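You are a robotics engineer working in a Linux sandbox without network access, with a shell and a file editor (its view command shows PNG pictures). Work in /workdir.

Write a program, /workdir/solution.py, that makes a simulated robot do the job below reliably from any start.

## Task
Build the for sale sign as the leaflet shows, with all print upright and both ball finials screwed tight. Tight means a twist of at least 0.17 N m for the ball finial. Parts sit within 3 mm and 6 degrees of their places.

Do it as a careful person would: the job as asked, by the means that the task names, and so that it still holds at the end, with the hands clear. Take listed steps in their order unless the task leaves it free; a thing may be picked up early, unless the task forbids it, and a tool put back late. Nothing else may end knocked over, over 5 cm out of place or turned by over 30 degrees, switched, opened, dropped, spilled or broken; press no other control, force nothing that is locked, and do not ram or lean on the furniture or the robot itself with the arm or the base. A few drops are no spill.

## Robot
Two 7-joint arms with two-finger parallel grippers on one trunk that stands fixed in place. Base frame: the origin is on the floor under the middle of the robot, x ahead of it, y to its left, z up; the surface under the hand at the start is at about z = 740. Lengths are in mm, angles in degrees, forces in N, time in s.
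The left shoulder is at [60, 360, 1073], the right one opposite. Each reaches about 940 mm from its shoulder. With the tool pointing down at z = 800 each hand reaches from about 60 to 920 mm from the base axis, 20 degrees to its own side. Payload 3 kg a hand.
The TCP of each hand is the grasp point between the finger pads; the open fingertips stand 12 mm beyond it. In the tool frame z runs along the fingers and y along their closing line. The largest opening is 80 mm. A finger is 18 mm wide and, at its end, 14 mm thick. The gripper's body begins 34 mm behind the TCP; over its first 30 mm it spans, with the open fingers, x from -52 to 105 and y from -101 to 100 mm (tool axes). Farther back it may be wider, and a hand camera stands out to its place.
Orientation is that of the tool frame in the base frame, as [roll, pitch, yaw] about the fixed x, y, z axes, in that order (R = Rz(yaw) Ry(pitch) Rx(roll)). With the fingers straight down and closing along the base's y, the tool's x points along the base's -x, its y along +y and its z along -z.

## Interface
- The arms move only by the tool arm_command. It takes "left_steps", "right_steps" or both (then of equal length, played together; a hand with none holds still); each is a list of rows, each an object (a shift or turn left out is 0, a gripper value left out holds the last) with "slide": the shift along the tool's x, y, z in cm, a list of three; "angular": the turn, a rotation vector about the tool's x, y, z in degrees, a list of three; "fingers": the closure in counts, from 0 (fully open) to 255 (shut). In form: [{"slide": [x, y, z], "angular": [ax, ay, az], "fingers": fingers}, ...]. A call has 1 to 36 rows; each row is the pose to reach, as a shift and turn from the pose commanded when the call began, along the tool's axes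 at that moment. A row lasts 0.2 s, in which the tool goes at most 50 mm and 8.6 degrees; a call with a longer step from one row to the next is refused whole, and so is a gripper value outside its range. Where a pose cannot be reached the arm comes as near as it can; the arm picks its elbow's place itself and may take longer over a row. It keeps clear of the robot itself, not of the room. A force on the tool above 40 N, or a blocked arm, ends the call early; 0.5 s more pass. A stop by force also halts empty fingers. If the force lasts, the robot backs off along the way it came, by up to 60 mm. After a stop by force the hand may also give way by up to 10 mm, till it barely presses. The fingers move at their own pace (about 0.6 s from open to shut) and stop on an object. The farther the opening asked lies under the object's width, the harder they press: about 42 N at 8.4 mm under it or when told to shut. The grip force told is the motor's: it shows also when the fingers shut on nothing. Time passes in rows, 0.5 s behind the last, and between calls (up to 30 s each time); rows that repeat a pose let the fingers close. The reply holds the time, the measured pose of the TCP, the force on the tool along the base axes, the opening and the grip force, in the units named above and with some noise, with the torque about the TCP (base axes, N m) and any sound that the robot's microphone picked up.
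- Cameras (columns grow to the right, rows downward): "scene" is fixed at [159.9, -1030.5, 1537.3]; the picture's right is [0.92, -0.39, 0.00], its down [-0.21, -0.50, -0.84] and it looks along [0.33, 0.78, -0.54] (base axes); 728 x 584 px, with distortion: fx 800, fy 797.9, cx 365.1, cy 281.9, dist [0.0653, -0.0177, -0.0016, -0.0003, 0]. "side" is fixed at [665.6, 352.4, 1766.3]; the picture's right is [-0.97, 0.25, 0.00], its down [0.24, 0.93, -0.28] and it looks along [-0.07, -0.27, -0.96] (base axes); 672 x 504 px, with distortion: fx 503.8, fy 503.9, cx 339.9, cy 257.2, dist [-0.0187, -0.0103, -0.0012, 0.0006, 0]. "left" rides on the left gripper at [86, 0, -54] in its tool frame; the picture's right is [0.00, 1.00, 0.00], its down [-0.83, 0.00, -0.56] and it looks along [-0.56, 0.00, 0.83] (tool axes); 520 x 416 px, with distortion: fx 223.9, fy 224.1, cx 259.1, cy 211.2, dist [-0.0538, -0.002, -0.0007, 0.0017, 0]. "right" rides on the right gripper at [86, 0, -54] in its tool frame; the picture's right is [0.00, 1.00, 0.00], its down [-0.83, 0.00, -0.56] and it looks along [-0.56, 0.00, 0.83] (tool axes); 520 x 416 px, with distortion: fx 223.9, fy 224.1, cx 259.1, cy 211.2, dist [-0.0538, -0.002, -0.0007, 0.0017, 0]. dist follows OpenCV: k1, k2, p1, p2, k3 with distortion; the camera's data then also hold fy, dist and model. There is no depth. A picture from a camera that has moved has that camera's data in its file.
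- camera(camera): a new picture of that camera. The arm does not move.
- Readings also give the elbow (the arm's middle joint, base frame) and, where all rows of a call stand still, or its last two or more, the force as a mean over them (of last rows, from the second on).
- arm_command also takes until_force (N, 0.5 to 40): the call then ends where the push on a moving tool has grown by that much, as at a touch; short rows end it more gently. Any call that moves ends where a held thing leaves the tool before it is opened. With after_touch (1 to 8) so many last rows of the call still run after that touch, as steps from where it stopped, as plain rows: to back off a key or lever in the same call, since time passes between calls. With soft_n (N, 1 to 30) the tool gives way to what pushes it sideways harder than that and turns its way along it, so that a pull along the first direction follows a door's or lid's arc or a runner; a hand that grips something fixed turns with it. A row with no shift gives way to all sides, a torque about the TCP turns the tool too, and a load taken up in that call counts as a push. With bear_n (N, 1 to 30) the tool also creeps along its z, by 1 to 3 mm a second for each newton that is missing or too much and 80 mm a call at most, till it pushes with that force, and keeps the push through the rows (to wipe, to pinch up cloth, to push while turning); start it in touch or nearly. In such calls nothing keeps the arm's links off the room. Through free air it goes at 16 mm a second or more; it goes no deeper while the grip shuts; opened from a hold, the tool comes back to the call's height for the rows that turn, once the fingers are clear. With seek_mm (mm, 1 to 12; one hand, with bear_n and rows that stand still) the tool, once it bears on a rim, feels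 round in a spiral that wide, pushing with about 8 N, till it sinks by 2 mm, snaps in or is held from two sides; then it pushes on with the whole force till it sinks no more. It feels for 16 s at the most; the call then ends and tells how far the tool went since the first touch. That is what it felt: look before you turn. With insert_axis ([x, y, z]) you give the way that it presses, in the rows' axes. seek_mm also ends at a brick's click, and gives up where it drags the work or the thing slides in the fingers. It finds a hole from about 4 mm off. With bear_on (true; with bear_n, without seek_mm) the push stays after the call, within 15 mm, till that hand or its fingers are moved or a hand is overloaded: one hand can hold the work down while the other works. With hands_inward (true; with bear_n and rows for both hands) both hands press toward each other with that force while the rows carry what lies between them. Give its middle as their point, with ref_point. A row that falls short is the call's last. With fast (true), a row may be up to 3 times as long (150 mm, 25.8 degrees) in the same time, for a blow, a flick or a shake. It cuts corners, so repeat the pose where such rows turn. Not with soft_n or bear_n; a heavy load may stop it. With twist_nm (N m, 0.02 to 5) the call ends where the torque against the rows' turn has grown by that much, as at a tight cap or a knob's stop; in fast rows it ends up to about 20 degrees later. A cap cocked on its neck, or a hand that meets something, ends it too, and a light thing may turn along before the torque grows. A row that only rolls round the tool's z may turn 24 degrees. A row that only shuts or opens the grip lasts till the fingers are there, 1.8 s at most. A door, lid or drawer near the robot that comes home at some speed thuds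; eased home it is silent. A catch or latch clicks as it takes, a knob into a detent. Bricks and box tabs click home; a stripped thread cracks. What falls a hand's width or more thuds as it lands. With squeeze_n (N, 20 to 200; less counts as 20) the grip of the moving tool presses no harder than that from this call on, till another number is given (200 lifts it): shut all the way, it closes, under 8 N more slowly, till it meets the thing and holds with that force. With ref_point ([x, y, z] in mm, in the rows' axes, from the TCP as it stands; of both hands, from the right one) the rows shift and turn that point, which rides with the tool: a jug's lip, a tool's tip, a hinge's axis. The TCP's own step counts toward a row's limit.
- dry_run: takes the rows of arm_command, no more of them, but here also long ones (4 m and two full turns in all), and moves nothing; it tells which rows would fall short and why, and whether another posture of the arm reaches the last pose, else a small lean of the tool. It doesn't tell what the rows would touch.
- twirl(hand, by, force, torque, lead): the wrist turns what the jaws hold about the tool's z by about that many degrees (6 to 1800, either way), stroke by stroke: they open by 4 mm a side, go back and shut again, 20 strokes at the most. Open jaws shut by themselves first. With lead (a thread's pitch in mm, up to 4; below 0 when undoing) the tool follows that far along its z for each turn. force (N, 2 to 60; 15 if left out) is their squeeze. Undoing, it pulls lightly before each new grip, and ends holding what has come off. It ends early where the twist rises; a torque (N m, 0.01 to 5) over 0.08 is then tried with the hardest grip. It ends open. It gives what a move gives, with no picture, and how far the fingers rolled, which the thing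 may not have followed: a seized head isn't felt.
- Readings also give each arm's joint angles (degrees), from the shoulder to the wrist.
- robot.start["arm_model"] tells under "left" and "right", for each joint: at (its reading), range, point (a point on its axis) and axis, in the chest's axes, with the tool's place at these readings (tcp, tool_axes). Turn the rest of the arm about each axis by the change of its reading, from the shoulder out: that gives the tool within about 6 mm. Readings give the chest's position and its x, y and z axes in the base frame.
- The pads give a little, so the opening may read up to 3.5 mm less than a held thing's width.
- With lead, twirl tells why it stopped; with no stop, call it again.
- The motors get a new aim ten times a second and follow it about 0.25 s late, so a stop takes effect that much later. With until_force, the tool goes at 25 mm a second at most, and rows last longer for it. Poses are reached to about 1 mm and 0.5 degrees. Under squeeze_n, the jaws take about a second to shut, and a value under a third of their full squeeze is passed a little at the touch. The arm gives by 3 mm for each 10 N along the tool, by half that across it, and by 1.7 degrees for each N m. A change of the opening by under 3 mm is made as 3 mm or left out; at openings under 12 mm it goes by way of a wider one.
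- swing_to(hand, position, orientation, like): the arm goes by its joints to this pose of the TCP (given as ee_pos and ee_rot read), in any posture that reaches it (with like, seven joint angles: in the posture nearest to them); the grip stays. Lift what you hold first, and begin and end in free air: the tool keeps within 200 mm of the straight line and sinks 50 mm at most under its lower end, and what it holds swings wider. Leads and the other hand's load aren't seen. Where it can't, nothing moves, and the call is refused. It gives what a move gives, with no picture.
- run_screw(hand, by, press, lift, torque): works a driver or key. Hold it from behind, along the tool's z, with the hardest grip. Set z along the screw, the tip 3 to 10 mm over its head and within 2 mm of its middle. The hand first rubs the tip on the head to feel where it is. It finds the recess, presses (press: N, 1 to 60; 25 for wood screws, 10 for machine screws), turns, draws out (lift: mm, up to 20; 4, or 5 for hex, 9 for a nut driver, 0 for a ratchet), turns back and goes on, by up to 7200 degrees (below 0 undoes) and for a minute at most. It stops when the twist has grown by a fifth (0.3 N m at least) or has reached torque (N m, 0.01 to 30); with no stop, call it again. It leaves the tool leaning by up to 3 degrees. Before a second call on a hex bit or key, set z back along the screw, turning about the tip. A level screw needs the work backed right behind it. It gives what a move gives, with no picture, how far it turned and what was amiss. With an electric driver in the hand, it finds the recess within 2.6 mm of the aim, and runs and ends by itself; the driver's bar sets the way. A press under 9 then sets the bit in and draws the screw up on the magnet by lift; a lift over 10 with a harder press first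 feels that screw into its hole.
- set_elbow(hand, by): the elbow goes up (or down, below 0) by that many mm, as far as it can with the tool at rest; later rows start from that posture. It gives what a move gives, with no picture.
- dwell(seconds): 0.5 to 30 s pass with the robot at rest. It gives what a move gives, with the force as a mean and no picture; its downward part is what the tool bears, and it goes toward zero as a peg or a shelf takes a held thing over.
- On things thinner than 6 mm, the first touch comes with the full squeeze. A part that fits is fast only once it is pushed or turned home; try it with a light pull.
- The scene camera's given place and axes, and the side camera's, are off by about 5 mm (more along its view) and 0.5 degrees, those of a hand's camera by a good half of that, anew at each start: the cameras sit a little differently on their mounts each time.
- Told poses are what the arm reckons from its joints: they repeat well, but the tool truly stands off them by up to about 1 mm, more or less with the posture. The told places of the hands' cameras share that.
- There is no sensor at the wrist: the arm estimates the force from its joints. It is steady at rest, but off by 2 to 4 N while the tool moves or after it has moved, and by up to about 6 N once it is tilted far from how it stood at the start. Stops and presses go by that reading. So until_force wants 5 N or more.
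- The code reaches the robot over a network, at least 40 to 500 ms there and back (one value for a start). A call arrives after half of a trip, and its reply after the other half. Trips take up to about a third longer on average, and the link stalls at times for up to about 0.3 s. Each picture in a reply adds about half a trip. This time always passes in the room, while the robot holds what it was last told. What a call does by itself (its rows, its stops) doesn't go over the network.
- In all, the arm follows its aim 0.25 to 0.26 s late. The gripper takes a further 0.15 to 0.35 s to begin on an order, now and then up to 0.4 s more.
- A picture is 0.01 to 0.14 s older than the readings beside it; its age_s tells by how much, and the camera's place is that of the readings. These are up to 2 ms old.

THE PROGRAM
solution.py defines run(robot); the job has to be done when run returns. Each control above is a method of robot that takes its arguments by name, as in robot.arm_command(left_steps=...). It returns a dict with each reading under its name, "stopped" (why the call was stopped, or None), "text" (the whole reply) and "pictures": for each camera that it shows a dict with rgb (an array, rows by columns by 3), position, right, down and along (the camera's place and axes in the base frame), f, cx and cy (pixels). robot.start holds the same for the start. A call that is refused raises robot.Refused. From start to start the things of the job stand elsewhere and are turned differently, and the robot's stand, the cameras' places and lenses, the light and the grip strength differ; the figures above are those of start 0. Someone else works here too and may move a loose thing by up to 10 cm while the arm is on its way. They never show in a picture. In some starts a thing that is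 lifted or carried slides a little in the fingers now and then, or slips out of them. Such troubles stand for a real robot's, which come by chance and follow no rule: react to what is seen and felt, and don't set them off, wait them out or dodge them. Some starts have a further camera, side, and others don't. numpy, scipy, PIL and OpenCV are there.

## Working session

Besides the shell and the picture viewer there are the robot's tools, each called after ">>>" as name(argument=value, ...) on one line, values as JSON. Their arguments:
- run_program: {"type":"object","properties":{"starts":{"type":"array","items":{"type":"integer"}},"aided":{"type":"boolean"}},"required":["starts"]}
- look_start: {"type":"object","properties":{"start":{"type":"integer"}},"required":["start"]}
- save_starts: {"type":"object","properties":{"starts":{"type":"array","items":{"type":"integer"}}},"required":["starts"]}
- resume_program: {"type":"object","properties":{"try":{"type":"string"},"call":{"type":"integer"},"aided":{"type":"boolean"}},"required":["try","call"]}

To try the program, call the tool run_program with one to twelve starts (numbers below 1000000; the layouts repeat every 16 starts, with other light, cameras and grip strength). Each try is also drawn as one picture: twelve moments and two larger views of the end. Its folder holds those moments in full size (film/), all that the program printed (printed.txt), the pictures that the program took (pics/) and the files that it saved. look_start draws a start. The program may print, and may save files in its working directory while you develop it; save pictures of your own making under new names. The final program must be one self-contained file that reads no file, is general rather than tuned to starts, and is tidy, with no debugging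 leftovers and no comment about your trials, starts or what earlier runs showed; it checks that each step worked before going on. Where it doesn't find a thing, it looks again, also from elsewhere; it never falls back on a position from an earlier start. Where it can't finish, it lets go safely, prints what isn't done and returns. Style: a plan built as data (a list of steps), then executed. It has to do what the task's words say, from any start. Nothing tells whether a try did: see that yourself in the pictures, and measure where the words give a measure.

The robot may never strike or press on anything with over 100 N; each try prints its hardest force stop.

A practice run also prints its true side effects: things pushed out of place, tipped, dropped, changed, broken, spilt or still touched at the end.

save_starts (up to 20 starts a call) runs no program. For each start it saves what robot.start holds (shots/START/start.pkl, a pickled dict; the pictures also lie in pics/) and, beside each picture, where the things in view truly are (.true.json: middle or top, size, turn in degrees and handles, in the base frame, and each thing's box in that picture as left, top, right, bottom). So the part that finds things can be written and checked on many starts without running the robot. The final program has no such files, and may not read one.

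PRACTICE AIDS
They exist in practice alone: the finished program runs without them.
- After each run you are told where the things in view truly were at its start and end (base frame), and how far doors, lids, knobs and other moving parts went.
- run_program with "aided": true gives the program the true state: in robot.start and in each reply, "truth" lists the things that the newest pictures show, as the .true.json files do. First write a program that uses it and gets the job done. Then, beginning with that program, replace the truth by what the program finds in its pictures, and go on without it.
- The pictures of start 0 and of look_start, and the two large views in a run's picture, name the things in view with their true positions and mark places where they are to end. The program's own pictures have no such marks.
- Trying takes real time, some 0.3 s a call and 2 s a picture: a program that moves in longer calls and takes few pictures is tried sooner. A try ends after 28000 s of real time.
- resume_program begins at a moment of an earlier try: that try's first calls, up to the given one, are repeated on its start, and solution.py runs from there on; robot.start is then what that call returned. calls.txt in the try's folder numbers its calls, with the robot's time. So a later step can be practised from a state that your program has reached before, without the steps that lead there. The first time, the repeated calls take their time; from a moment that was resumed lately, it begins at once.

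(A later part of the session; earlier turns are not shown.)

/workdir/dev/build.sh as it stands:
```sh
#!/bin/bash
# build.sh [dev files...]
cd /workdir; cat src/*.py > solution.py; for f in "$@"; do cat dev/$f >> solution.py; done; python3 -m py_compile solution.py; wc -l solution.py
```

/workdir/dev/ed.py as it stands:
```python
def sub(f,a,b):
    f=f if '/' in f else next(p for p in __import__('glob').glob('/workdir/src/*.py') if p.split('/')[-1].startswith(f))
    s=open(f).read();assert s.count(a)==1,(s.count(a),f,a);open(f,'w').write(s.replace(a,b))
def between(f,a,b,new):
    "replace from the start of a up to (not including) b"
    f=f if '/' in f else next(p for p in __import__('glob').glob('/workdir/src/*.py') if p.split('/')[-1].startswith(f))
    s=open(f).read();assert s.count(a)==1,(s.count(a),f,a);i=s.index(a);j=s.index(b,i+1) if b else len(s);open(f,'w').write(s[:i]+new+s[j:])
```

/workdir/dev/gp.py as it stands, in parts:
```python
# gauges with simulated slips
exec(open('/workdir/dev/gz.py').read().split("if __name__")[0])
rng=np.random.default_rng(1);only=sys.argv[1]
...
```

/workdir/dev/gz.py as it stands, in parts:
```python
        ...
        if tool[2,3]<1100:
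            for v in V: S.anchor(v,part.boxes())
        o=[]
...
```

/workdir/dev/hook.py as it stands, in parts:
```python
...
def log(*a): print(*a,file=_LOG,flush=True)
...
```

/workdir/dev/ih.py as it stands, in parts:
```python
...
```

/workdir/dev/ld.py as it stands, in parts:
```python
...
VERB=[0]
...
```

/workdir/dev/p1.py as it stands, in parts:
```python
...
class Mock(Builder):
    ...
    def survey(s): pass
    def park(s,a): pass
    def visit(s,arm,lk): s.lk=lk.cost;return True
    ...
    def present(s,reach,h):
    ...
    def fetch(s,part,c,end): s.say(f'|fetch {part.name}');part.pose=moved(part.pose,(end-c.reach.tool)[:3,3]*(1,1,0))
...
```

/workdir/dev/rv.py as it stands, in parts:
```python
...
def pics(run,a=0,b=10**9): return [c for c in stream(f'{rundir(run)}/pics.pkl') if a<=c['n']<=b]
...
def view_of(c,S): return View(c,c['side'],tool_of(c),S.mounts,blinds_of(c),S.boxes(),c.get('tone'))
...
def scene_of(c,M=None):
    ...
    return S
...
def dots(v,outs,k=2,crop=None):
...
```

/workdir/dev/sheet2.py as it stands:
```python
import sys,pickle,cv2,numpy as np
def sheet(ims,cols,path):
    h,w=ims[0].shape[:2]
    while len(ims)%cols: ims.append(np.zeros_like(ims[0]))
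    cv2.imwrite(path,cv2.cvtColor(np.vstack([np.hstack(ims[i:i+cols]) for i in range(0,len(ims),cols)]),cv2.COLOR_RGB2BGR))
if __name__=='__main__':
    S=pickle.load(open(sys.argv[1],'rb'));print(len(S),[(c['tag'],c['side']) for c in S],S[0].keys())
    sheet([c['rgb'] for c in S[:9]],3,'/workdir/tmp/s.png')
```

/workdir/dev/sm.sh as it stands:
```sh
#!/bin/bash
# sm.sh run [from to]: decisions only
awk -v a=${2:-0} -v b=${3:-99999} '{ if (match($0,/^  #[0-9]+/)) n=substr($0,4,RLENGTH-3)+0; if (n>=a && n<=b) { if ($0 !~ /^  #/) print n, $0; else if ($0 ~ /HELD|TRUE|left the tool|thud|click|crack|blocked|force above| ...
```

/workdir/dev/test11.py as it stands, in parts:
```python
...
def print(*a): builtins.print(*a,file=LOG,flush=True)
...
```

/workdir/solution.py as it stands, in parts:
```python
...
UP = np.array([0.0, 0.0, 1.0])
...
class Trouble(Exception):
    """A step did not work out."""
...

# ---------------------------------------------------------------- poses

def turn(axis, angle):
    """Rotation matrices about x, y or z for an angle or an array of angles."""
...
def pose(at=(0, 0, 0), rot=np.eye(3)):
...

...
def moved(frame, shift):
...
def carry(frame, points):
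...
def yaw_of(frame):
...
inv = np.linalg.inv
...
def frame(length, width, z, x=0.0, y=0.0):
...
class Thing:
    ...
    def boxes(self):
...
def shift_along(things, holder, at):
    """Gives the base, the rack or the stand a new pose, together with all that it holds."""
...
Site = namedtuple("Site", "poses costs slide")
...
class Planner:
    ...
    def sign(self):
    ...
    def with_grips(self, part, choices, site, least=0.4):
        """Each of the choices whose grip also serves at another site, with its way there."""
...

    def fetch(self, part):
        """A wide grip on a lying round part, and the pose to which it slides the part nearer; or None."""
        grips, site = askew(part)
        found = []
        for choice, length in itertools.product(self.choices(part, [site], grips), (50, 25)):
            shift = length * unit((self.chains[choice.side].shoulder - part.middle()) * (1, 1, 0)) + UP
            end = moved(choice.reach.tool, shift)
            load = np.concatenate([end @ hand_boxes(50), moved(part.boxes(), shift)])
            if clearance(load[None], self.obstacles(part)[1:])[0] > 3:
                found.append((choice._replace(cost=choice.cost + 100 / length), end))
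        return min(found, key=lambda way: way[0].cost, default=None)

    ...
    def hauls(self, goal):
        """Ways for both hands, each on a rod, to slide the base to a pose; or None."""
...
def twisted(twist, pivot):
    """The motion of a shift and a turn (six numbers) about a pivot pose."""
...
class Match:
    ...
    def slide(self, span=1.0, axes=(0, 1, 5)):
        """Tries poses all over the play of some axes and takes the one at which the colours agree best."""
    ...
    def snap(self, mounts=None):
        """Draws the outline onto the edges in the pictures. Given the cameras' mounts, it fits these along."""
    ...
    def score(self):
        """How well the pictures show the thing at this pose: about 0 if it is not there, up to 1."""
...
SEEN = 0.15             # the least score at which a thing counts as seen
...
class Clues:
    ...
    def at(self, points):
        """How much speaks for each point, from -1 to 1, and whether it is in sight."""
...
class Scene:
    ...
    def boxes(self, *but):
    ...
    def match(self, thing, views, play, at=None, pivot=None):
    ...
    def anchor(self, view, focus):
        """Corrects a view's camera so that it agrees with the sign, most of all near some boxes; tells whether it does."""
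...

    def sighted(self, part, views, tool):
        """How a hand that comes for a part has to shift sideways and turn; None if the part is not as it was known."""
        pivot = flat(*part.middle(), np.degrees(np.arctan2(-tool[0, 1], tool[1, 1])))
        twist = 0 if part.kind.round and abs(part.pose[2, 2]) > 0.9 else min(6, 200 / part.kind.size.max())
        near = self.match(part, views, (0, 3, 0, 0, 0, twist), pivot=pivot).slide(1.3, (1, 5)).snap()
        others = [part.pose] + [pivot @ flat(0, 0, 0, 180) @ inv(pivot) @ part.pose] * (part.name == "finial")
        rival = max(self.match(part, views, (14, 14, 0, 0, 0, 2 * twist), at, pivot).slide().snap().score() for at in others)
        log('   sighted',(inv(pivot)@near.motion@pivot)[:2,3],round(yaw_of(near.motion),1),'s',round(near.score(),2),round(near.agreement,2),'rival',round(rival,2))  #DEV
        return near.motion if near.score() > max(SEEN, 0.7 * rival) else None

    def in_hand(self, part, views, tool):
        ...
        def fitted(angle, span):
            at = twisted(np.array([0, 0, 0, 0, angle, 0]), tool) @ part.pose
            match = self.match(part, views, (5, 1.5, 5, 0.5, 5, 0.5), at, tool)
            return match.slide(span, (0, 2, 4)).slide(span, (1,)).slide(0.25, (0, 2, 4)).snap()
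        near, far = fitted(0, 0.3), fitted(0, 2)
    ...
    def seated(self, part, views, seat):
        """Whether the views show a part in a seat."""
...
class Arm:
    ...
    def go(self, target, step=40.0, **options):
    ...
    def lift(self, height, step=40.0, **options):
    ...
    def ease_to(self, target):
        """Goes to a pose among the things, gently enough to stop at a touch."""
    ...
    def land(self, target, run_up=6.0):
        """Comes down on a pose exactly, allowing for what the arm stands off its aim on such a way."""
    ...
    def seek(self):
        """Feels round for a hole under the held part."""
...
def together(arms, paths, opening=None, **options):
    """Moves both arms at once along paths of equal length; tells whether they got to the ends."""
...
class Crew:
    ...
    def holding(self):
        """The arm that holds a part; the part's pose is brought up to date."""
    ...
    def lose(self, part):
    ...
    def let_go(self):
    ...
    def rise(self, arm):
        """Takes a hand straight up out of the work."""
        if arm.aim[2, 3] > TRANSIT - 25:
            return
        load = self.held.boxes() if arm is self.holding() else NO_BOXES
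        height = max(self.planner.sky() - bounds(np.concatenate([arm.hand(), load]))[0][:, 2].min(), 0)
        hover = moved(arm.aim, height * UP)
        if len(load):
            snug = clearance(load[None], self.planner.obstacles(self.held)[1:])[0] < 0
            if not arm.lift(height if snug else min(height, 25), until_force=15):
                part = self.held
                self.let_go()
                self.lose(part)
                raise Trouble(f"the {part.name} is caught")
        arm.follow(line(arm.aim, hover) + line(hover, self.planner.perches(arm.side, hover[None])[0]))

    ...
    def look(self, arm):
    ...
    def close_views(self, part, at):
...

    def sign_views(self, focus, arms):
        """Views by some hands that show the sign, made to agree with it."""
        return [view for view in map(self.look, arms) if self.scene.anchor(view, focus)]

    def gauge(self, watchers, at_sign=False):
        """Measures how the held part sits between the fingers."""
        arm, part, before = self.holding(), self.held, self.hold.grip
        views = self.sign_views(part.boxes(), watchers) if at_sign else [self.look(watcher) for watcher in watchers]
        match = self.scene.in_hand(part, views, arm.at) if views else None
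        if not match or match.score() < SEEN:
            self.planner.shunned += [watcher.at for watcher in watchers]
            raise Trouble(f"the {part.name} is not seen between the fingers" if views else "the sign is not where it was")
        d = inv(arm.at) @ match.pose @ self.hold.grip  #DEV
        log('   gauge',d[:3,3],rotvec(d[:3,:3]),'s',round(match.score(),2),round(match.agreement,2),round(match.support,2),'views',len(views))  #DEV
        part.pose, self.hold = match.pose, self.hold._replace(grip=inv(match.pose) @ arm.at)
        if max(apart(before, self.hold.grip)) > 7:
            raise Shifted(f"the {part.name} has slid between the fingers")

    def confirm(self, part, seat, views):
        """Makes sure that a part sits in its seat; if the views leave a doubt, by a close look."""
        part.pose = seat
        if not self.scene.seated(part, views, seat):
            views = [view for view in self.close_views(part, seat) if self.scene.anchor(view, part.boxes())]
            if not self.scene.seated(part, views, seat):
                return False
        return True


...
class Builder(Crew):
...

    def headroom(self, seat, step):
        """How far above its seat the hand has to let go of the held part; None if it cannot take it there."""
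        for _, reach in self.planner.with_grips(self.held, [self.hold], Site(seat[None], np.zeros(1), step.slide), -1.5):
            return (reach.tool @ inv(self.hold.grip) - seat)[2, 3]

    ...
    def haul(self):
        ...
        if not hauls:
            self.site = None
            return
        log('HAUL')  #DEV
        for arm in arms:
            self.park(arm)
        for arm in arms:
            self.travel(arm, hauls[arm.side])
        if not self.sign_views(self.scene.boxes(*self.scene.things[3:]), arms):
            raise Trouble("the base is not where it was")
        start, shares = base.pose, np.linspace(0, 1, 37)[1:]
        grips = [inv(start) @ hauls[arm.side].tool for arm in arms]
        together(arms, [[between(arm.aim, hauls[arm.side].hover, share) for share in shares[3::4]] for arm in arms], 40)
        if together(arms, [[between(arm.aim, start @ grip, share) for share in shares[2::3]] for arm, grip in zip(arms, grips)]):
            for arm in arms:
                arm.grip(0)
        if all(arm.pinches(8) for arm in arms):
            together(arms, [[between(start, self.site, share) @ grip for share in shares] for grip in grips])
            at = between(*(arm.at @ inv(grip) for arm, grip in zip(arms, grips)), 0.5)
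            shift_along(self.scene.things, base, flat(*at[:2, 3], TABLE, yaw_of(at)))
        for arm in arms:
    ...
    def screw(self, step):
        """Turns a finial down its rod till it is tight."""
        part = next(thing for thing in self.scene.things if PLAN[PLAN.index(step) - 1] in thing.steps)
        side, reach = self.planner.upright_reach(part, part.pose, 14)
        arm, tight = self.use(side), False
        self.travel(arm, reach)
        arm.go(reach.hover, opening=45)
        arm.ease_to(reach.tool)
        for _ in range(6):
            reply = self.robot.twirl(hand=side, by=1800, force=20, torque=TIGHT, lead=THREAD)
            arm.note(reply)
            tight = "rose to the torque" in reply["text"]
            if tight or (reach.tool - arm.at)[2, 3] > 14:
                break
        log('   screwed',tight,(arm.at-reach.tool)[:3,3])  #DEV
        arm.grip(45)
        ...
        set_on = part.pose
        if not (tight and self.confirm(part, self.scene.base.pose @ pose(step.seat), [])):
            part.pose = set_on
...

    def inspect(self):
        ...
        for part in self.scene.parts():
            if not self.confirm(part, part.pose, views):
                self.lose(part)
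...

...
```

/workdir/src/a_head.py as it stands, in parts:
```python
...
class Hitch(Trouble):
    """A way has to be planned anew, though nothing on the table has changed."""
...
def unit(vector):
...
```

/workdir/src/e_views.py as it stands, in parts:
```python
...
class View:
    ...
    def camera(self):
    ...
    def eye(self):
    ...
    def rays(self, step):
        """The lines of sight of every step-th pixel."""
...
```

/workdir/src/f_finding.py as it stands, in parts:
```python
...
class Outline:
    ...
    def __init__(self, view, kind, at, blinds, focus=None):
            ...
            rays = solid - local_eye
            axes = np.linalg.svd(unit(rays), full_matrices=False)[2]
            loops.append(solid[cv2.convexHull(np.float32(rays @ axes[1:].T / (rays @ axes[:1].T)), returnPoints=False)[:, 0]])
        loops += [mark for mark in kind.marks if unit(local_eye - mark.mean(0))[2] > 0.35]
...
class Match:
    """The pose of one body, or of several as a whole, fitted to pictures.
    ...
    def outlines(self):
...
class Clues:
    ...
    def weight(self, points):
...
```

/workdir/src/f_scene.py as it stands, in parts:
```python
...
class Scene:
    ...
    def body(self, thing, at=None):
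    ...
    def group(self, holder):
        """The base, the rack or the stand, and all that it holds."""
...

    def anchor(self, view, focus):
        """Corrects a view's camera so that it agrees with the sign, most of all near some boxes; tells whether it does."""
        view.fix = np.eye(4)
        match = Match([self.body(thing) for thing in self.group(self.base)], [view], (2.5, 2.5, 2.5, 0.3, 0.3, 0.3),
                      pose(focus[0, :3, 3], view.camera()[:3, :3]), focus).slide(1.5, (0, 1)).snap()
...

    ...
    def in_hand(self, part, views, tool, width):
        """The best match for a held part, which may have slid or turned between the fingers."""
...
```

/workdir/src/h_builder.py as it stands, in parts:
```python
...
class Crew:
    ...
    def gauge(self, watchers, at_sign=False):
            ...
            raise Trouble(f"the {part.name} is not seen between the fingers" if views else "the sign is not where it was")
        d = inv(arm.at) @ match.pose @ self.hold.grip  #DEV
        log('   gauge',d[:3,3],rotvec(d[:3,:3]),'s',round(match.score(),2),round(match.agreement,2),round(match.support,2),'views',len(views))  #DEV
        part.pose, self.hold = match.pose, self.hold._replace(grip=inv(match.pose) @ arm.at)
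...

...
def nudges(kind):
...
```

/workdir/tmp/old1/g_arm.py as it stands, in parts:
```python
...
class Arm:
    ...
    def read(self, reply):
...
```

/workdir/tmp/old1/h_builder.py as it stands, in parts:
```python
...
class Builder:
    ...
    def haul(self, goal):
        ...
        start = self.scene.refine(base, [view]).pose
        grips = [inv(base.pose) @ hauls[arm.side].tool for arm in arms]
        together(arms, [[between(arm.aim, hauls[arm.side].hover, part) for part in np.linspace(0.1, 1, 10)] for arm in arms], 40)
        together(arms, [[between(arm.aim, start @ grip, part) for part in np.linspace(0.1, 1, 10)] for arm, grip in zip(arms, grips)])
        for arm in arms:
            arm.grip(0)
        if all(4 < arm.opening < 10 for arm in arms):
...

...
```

View /workdir/tmp/s.png

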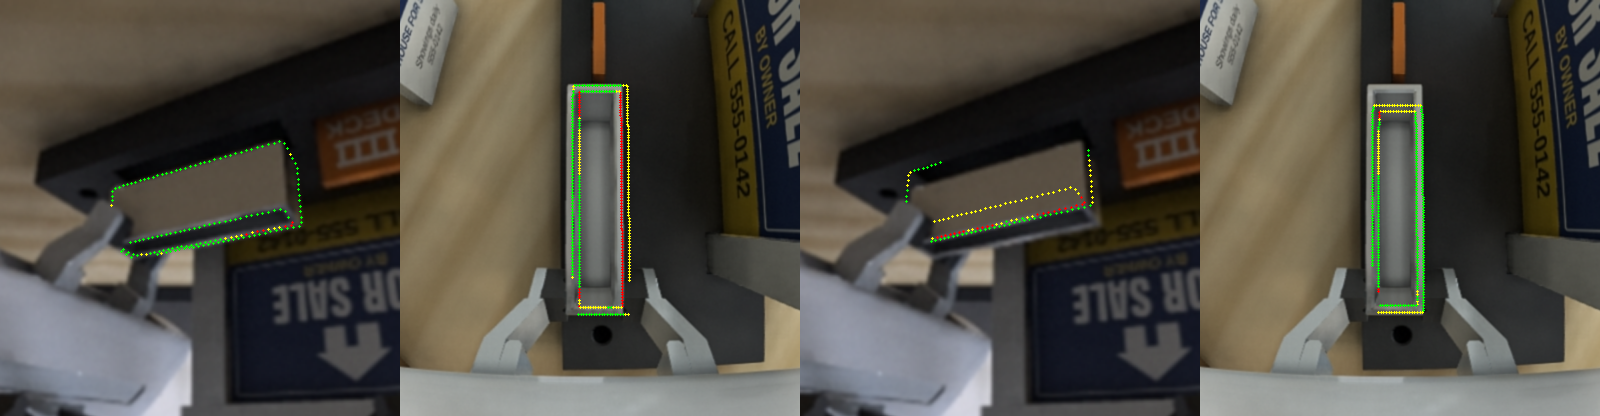

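```bash
cd /workdir; cat > /tmp/e6.py <<'EOF'
exec(open('/workdir/dev/ed.py').read())
sub('f_s','return match.slide(span, (0, 2, 4)).slide(span, (1,)).slide(0.25, (0, 2, 4)).snap()','return match.slide(1, (1,)).slide(span, (0, 2, 4)).slide(0.7, (1,)).slide(0.25, (0, 2, 4)).snap()')
sub('f_s','near.score() > max(SEEN, 0.7 * rival)','near.score() > max(2 * SEEN, 0.7 * rival)')
sub('f_s','''    def sighted(self''','''    def align(self, views, focus):
        """The views that show the sign, made to agree with it. The sign is taken to stand where the last view has it."""
        if self.anchor(views[-1], focus):
            motion, spot = inv(views[-1].fix), focus[0, :3, 3]
            twist = np.r_[(carry(motion, spot) - spot)[:2], 0, 0, 0, yaw_of(motion)]
            shift_along(self.things, self.base, twisted(twist, pose(spot)) @ self.base.pose)
        return [view for view in views if self.anchor(view, focus)]

    def sighted(self''')
between('h_','    def sign_views(self','    def gauge(self','')
sub('h_','''        views = self.sign_views(part.boxes(), watchers) if at_sign else [self.look(watcher) for watcher in watchers]
''','''        views = [self.look(watcher) for watcher in watchers]
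        views = self.scene.align(views, part.boxes()) if at_sign else views
''')
between('h_','    def confirm(self','\n\n# ------------------------------------------','''    def confirm(self, part, place, views):
        """Makes sure that a part sits at a place of the sign; if the views leave a doubt, by a close look."""
        scene = self.scene
        part.pose = scene.base.pose @ place
        if scene.seated(part, views, part.pose):
            return True
        views = [view for view in self.close_views(part, part.pose) if scene.anchor(view, part.boxes())]
        return scene.seated(part, views, part.pose)
''')
between('h_','    def headroom(self','    def fetch(self','''    def above(self, place, height):
        """The tool's pose at which the held part is at some height over a place of the sign."""
        return moved(self.scene.base.pose @ place, height * UP) @ self.hold.grip

    def headroom(self, place, step):
        """How far above its place the hand has to let go of the held part."""
        site = Site((self.scene.base.pose @ place)[None], np.zeros(1), step.slide)
        for _, reach in self.planner.with_grips(self.held, [self.hold], site, -1.5):
            return (reach.tool - self.above(place, 0))[2, 3]
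        raise Hitch(f"the hand cannot take the {step.part} to its seat")

    def enter(self, place, step, watchers):
        """Gets the foot of the held part into the mouth of its seat; tells whether that worked."""
        arm, part = self.holding(), self.held

        def inside():
            foot = carry(inv(self.scene.base.pose @ place) @ part.pose, frame(*part.kind.size[:2], 0))
            log('   poke',nudge[:2,3],round(yaw_of(nudge),1),'foot',foot.mean(0)-(0,0,step.depth),round(foot[:,2].max()-step.depth,1))  #DEV
            return foot[:, 2].max() < step.depth - 1.6
        for nudge in nudges(part.kind):
            self.headroom(place, step)
            arm.land(self.above(place @ nudge, step.depth + 2.5))
            arm.lift(-7.5, 1.2, until_force=5)
            self.holding()
            if step.feel and not inside():
                arm.seek()
            self.gauge(watchers, True)
            if inside():
                return True
            arm.lift(7, 4)
        return False

    def sink(self, place, step):
        """Lowers the held part from the mouth as far as the hand can follow; tells whether that worked."""
        arm, height = self.holding(), self.headroom(place, step)
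        end = self.above(place, height)[2, 3]
        for nudge in nudges(self.held.kind)[1:9]:
            if arm.at[2, 3] < end + 12 or arm.lift(end + 8 - arm.at[2, 3], until_force=7):
                arm.lift(end - arm.at[2, 3] - 3 * (height < 0.1), 2, until_force=6)
            left = arm.at[2, 3] - end
            log('   sink','left',round(left,1),'height',round(height,1))  #DEV
            if left < 2.2:
                return True
            if step.feel:
                arm.seek()
            else:
                arm.go(self.above(place @ nudge, height + left + 1.5), 1.5, until_force=10)
        return False

    def insert(self, reach, step):
        """Puts the held part into its seat and lets go of it."""
        part, arm, place = self.held, self.holding(), inv(self.scene.base.pose) @ reach.part
        watchers = self.present(reach, step.depth + 14)
        self.gauge(watchers, True)
        self.headroom(place, step)
        arm.ease_to(self.above(place, step.depth + 7))
        self.gauge(watchers, True)
        if not (self.enter(place, step, watchers) and self.sink(place, step)):
            self.planner.shunned.append(reach.tool)
            raise Trouble(f"the {part.name} does not go in")
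        part.pose = self.scene.base.pose @ place
        self.let_go()
        part.pose = self.scene.base.pose @ place
        views = self.scene.align([self.look(watcher) for watcher in watchers], part.boxes())
        self.rise(watchers[0])
        if not self.confirm(part, place, views):
            self.lose(part)
            raise Trouble(f"the {part.name} does not sit in its seat")
        part.fitted, part.steps = True, (step,)

''')
sub('h_','''        part.pose = self.scene.base.pose @ place
        self.let_go()
''','''        self.let_go()
''')
between('h_','        if not self.sign_views(self.scene.boxes(','        together(arms, [[between(arm.aim, hauls','''        grips = [inv(base.pose) @ hauls[arm.side].tool for arm in arms]
        if not self.scene.align([self.look(arm) for arm in arms], base.boxes()):
            raise Trouble("the base is not where it was")
        start, shares = base.pose, np.linspace(0, 1, 37)[1:]
''')
sub('h_','self.confirm(part, self.scene.base.pose @ pose(step.seat), [])','self.confirm(part, pose(step.seat), [])')
sub('h_','if not self.confirm(part, part.pose, views):','if not self.confirm(part, inv(base.pose) @ part.pose, views):')
sub('/workdir/dev/gz.py',"            for v in V: S.anchor(v,part.boxes())","            V=S.align(V,part.boxes())")
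sub('/workdir/dev/p1.py',"    def park(s,a): pass","    def park(s,a): return True")
EOF
python3 /tmp/e6.py; python3 dev/gz.py holder 017_start67 017_start68; dev/build.sh hook.py; python3 -m pyflakes solution.py 2>/dev/null | head; W=170 dev/sm.sh 017_start68 341 400 | grep -E "gauge|HELD|screwed|seated|poke|sink" | cut -c1-120 | head -24
```

```text
start67 591 holder [ 0.8 -0.  -0.5] | [-0.2 -1.4  0.5] t0 r0 s0.73 sup0.70 dyaw-0.4
start67 594 holder [-0.7 -0.7  1.6] | [0.1 0.1 0.5] t-1 r-0 s0.73 sup0.56 dyaw-0.4
start68 654 holder [-0.3 -0.3  0.1] | [ 0.6 -0.1 -0.3] t0 r-0 s0.76 sup0.69 dyaw-0.7
start68 657 holder [ 1.2 -0.7 -0.7] | [ 0.7  0.2 -0.2] t1 r-0 s0.76 sup0.70 dyaw-0.9
start68 663 holder [-0.3 -0.6 -0.2] | [-1.2  0.2  1.4] t1 r2 s0.81 sup0.57 dyaw-0.8
2514 solution.py
 #360 camera left HELD finial tool[-0.2 -0.4 0.4] dz -0.5 dtilt 2 dyaw 0.0
 #361 camera right HELD finial tool[0.3 0.4 0.4] dz -0.5 dtilt 2 dyaw 0.0
361 gauge [-2.9 -0. -2.2] [-0. 3.5 -0. ] s 0.43 0.83 0.57 views 2
 #363 camera left HELD finial tool[1.6 -2.5 2.5] dz -3.9 dtilt 1 dyaw 0.0
 #364 camera right HELD finial tool[3.4 -0.4 1.8] dz -3.9 dtilt 1 dyaw 0.0
364 gauge [5.5 0.2 4.6] [-0. -4.5 0. ] s 0.59 0.79 0.58 views 2
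 #374 camera left HELD finial tool[0.2 1.7 -1.6] dz 2.1 dtilt 3 dyaw 0.0
 #375 camera right HELD finial tool[-1.5 -0.9 -1.6] dz 2.1 dtilt 3 dyaw 0.0
375 gauge [-2.2 -0.4 -2.4] [0. 2.3 -0. ] s 0.48 0.92 0.65 views 2
 #377 camera left HELD finial tool[-0.5 0.2 0.1] dz 0.2 dtilt 1 dyaw 0.0
 #378 camera right HELD finial tool[-0.2 0.4 -0.1] dz 0.2 dtilt 1 dyaw 0.0
378 gauge [0.8 0.2 0.7] [0. 0.7 -0.1] s 0.52 0.87 0.63 views 2
 #383 camera left HELD finial tool[-0.7 0.7 -0.2] dz 0.8 dtilt -0 dyaw 0.0
 #384 camera right HELD finial tool[-0.6 0.5 -0.6] dz 0.8 dtilt -0 dyaw 0.0
384 gauge [1. 0.7 3.3] [0. -1.5 -0.1] s 0.52 0.78 0.53 views 2
384 poke (0, 0, 0) foot -6.2 [-3.2 -0.7 -6.5]
385 sink left -3.2 height 0.0
390 seated finial [0.2 -0.3 0.9] 0.3 s 0.7 0.84 near 0.74 0.74
398 screwed True [-0.8 -0.7 -8.3]
400 seated finial [0. 0. -0.] 0.0 s 0.0 0.0 near 0.0 0.0
```

```bash
cd /workdir; (python3 dev/gz.py finial 017_start67 017_start68 > tmp/a.txt & python3 dev/gz.py finial 017_start69 017_start70 017_start71 > tmp/b.txt; wait); cat tmp/a.txt tmp/b.txt | sed 's/ dyaw.*//; s/finial//; s/start//' | awk '{s=$0; sub(/.*\| \[/,"",s); sub(/\].*/,"",s); n=split(s,v," "); m=0; for(i=1;i<=n;i++){a=v[i]<0?-v[i]:v[i]; if(a>m)m=a}; if(m>1.6) print; else c++} END{print c" good"}'; K=3 python3 dev/ih.py 017_start68 360 361 383 384 >/dev/null
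```

```text
67 287  [-0.8  0.2  0.2] | [-1.5  0.2  1.7] t2 r-2 s0.39 sup0.55
68 361  [-0.3 -0.4 -0.4] | [-3.  -0.3 -1.7] t-2 r0 s0.44 sup0.53
68 364  [-3.4  0.4 -1.8] | [2.4 0.4 1.7] t3 r8 s0.59 sup0.56
68 378  [ 0.2 -0.4  0.1] | [1.3 0.1 1.7] t2 r3 s0.57 sup0.59
69 318  [-0.7 -0.1  1. ] | [-1.7 -0.5  0.6] t-2 r1 s0.58 sup0.70
69 321  [-0.7 -0.5  0.2] | [-2.7 -0.8  0.2] t-0 r-2 s0.52 sup0.61
69 328  [-3.1  0.7 -0. ] | [-2.5  0.4  0.7] t1 r1 s0.62 sup0.70
69 391  [-0.4 -0.4  0.2] | [ 3.2 -0.7 -1.2] t-1 r1 s0.61 sup0.67
70 409  [-1.6 -0.2  0. ] | [-1.8 -0.1  1.4] t4 r-5 s0.57 sup0.52
70 412  [ 0.4  0.3 -0.9] | [-1.8  3.8  1. ] t-2 r1 s0.49 sup0.37
70 423  [-0.2 -0.2  2.4] | [-2.5 -0.1  2.2] t6 r0 s0.40 sup0.35
70 426  [-0.5  0.8  1. ] | [-3.6  0.3 -0.6] t-4 r-12 s0.45 sup0.53
70 433  [-2.8  0.4  0.3] | [-1.9  0.   0.3] t2 r-2 s0.56 sup0.64
70 440  [-1.6 -0.1  0.4] | [-2.7 -0.2 -0.6] t1 r-1 s0.54 sup0.64
71 356  [-0.2 -0.1 -0.5] | [-1.3 -0.3 -2. ] t-2 r-0 s0.56 sup0.47
71 359  [ 0.4 -0.4 -0.8] | [-2.2  0.1 -1. ] t1 r10 s0.54 sup0.47
71 415  [-1.6 -0.   1.4] | [-4.5 -0.1  3.1] t-1 r-2 s0.54 sup0.51
25 good
```

View /workdir/tmp/s.png

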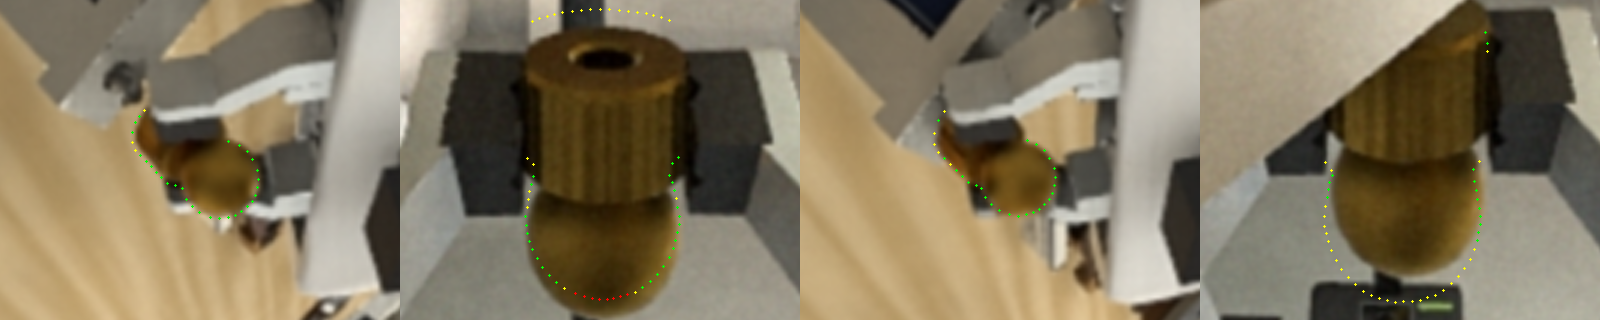

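```bash
cd /workdir; cat > /tmp/t9.py <<'EOF'
exec(open('/workdir/dev/rv.py').read())
ims=[];VERB[0]=1
for run,n in (('017_start68',361),('017_start68',384),('017_start71',415)):
    c=pics(run,n,n)[0];S=scene_of(c);p=S.held;v=view_of(c,S);S.anchor(v,p.boxes())
    O=Match([S.body(t) for t in S.group(S.base)],[v],np.ones(6),None,p.boxes()).outlines();ims.append(dots(v,O,1));print([(round(o.weight.sum())) for o in O])
sheet(ims,3,'/workdir/tmp/s.png')
EOF
python3 /tmp/t9.py
```

```text
   anchor right [-0.9 -0.  -2.6] s 0.17 0.85
[13, 14, 9, 41]
   anchor right [2.  0.3 3.6] s 0.23 0.83
[21, 14, 49]
   anchor right [ 0.5 -1.5 -0.3] s 0.26 0.76
[12, 14, 9, 44]
```

View /workdir/tmp/s.png

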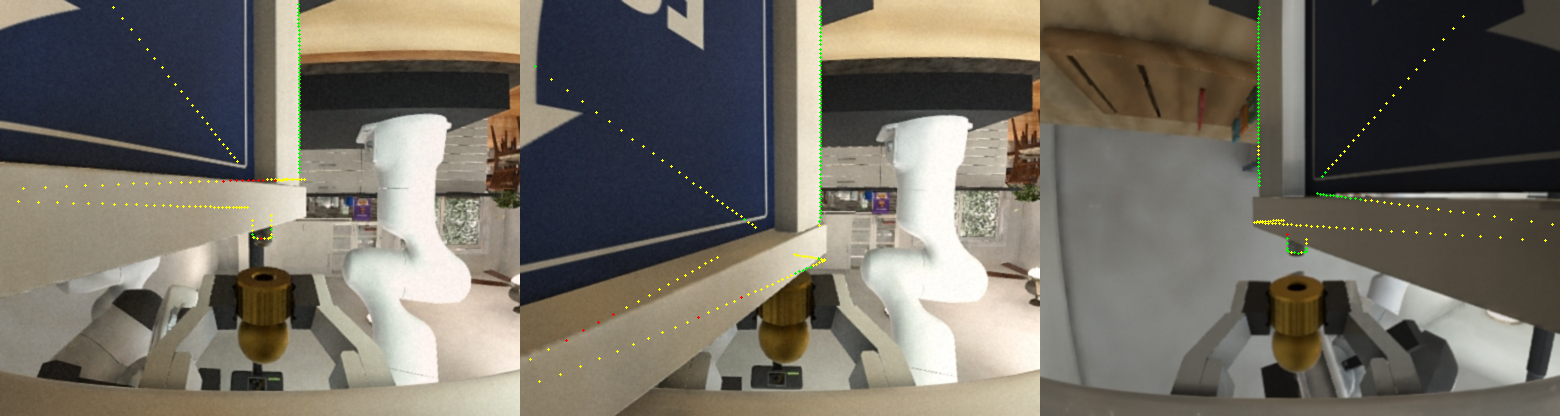

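```bash
cd /workdir; cat > /tmp/e7.py <<'EOF'
exec(open('/workdir/dev/ed.py').read())
sub('f_f','''            axes = np.linalg.svd(unit(rays), full_matrices=False)[2]
''','''            axes = np.linalg.svd(np.clip(0, rays.min(0), rays.max(0))[None] + 1e-3 * rays.mean(0))[2]
''')
between('f_s','    def anchor(self','    def sighted(self','''    def anchor(self, view, focus, play=2.5):
        """Corrects a view's camera so that it agrees with the sign, most of all near some boxes; tells whether it does."""
        view.fix = np.eye(4)
        match = Match([self.body(thing) for thing in self.group(self.base)], [view], (play, play, play, 0.3, 0.3, 0.3),
                      pose(focus[0, :3, 3], view.camera()[:3, :3]), focus).slide(1.5, (0, 1)).snap()
        shift = carry(match.motion, focus[0, :3, 3]) - focus[0, :3, 3]
        log('   anchor',view.side,shift,'s',round(match.score(),2),round(match.agreement,2),round(match.support,2))  #DEV
        if np.linalg.norm(shift) > 5 or match.score() < 2 * SEEN:
            return False
        view.fix = inv(match.motion)
        return True

    def align(self, views, focus):
        """Makes views agree with the sign, which is taken to stand where the last has it; tells whether any shows it."""
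        if self.anchor(views[-1], focus):
            motion, spot = inv(views[-1].fix), focus[0, :3, 3]
            twist = np.r_[(carry(motion, spot) - spot)[:2], 0, 0, 0, yaw_of(motion)]
            shift_along(self.things, self.base, twisted(twist, pose(spot)) @ self.base.pose)
        return any([self.anchor(view, focus) for view in views])

''')
sub('f_s','def anchor(self, view, focus, play=2.5):','def anchor(self, view, focus):')
sub('f_s','(play, play, play, 0.3, 0.3, 0.3)','(2.5, 2.5, 2.5, 0.3, 0.3, 0.3)')
between('h_','        views = self.scene.align(views, part.boxes()) if at_sign','        d = inv(arm.at)','''        if at_sign and not self.scene.align(views, part.boxes()):
            self.planner.shunned += [watcher.at for watcher in watchers]
            raise Trouble("the sign is not where it was")
        match = self.scene.in_hand(part, views, arm.at, self.hold.width)
        if match.score() < SEEN:
            self.planner.shunned += [watcher.at for watcher in watchers]
            raise Trouble(f"the {part.name} is not seen between the fingers")
''')
sub('h_',",'views',len(views))",")")
sub('h_','''        views = self.scene.align([self.look(watcher) for watcher in watchers], part.boxes())
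''','''        views = [self.look(watcher) for watcher in watchers]
        self.scene.align(views, part.boxes())
''')
sub('/workdir/dev/gz.py',"V=S.align(V,part.boxes())","S.align(V,part.boxes())")
EOF
python3 /tmp/e7.py; python3 /tmp/t9.py; cat > dev/gf.sh <<'EOF'
sed 's/ dyaw.*//; s/start//' | awk -v L=${1:-1.6} '{s=$0; sub(/.*\| \[/,"",s); sub(/\].*/,"",s); n=split(s,v," "); m=0; for(i=1;i<=n;i++){a=v[i]<0?-v[i]:v[i]; if(a>m)m=a}; if(m>L) print; else c++} END{print c" good"}'
EOF
chmod +x dev/gf.sh; (python3 dev/gz.py finial 017_start67 017_start68 > tmp/a.txt & python3 dev/gz.py finial 017_start69 017_start70 017_start71 > tmp/b.txt; wait); cat tmp/a.txt tmp/b.txt | dev/gf.sh
```

```text
   anchor right [-1.4 -0.2  1. ] s 0.56 0.95 0.71
[12, 14, 42]
   anchor right [0.5 0.2 0.7] s 0.63 1.0 0.8
[21, 18, 38]
   anchor right [-0.4  1.2  2.1] s 0.52 0.9 0.65
[10, 15, 14, 41]
67 287 finial [-0.8  0.2  0.2] | [-1.5  0.2  1.7] t2 r-2 s0.39 sup0.54
69 321 finial [-0.7 -0.5  0.2] | [-2.3 -0.9 -0.7] t1 r-3 s0.55 sup0.58
69 328 finial [-3.1  0.7 -0. ] | [-1.8  0.1  1.3] t2 r-3 s0.62 sup0.75
70 409 finial [-1.6 -0.2  0. ] | [-2.3 -0.1  0.7] t2 r-3 s0.55 sup0.58
70 423 finial [-0.2 -0.2  2.4] | [-1.8 -0.4  0.5] t-1 r-5 s0.46 sup0.54
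71 415 finial [-1.6 -0.   1.4] | [-1.6  0.1  2.2] t-2 r1 s0.70 sup0.62
71 424 finial [-1.4  0.4  0.9] | [-1.3  0.4  2. ] t2 r-2 s0.71 sup0.66
35 good
```

```bash
cd /workdir; (python3 dev/gz.py all 017_start69 > tmp/a.txt & python3 dev/gz.py all 017_start67 > tmp/b.txt; wait); cat tmp/a.txt tmp/b.txt | grep -v finial | dev/gf.sh 1.8; for f in runs/01[0-7]*/log.txt; do grep -B3 "left the tool" $f | grep -E "^ *#" | grep -v camera | tail -n 40 | awk -v f=$(echo $f | cut -d/ -f2) '{if(/left the tool/){print f, prev, " -> ", $1,$3,$5,$6,$7,$8, (match($0,/row [0-9]+/)?substr($0,RSTART,RLENGTH):"")}; prev=$3" "$6" "$7" "$8}'; done | head -30
```

```text
69 573 teal tile [ 2.3 -0.   0.9] | [ 2.4 -0.3  0.9] t-6 r0 s0.92 sup0.65
69 579 teal tile [ 4.1  1.  -0.6] | [ 4.1  0.  -0.6] t-8 r0 s0.96 sup0.70
69 586 teal tile [4.5 1.1 0.6] | [ 4.4 -0.   0.6] t-9 r0 s0.92 sup0.61
69 593 teal tile [4.1 1.3 1.1] | [4.1 0.5 1.1] t-7 r0 s0.93 sup0.70
69 600 teal tile [3.6 0.5 0.9] | [ 3.6 -0.3  0.9] t-8 r-0 s0.91 sup0.69
69 607 teal tile [3.7 1.  0.4] | [3.7 0.1 0.4] t-7 r0 s0.91 sup0.68
69 613 teal tile [3.1 1.1 1.2] | [3.1 0.1 1.2] t-7 r0 s0.91 sup0.68
69 620 teal tile [3.6 1.3 1.3] | [3.6 0.4 1.3] t-7 r0 s0.91 sup0.66
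69 627 teal tile [ 3.8  1.2 -0.3] | [ 3.8  0.4 -0.3] t-6 r0 s0.92 sup0.68
69 632 teal tile [3.5 0.4 0.9] | [ 3.5 -0.5  0.9] t-7 r0 s0.93 sup0.65
69 637 teal tile [4.  0.8 0.6] | [ 4.  -0.1  0.6] t-8 r0 s0.93 sup0.72
69 644 teal tile [4.6 0.4 0.6] | [ 4.6 -0.5  0.6] t-7 r0 s0.91 sup0.69
69 651 teal tile [3.4 1.2 1.4] | [3.4 0.3 1.4] t-7 r0 s0.91 sup0.61
69 658 teal tile [3.7 0.9 0.1] | [ 3.6 -0.3  0.1] t-7 r0 s0.93 sup0.66
64 good
014_start48 arm_c [742.3, -88.6, 774.7]  ->  #59 arm_c n9 [742.0, -88.6, 922.5] row 5
014_start50 arm_c [571.3, -437.5, 761.7]  ->  #200 arm_c n9 [571.3, -438.1, 964.3] row 6
014_start51 arm_c [788.8, -374.5, 906.7]  ->  #53 arm_c n6 [788.7, -374.6, 1003.8] row 3
014_start56 arm_c [781.2, 392.6, 847.8]  ->  #278 arm_c n8 [781.2, 393.4, 1100.2] row 8
014_start57 arm_c [405.5, -173.0, 1099.9]  ->  #200 swing n0 [537.6, -144.8, 1105.3] 
016_start0 arm_c [756.4, -83.7, 793.4]  ->  #67 arm_c n9 [756.2, -83.7, 900.8] row 4
016_start3 arm_c [789.5, -373.4, 1107.8]  ->  #68 swing n0 [582.6, -47.8, 1110.8] 
016_start3 arm_c [441.7, 32.9, 1100.1]  ->  #477 swing n0 [357.3, -581.5, 1102.1] 
017_start64 arm_c [778.1, 334.3, 827.9]  ->  #291 arm_c n5 [778.4, 334.7, 867.1] row 2
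017_start64 arm_c [509.3, 93.7, 781.3]  ->  #381 arm_c n9 [509.1, 94.1, 920.5] row 5
017_start67 swing [413.3, 224.8, 1102.0]  ->  #601 swing n0 [330.3, -600.5, 1100.6] 
```

```bash
cd /workdir; dev/build.sh hook.py; python3 dev/p1.py 11 | cut -c1-600
```

```text
2519 solution.py
11 site[15s] |pack r0 table0/11 |post r1 seat0t0/4 |post r1 seat0t0/6 |strip l47 hand12/1 seat9t7/5 |panel r0 seat0t0/5 |rail r2 seat0t7/6 |finia r7 seat3t60/7 scrr0 |finia l13 seat3t60/7 scrr0 |plate r0 seat0t0/6 |orang l3 seat0t7/11 |teal  l6 seat3t45/7 |green r0 seat0t15/10 |holde r5 seat2t37/6 |pack r7 seat3t45/5 |pen r0 seat0t0/8 45 299 MB
```

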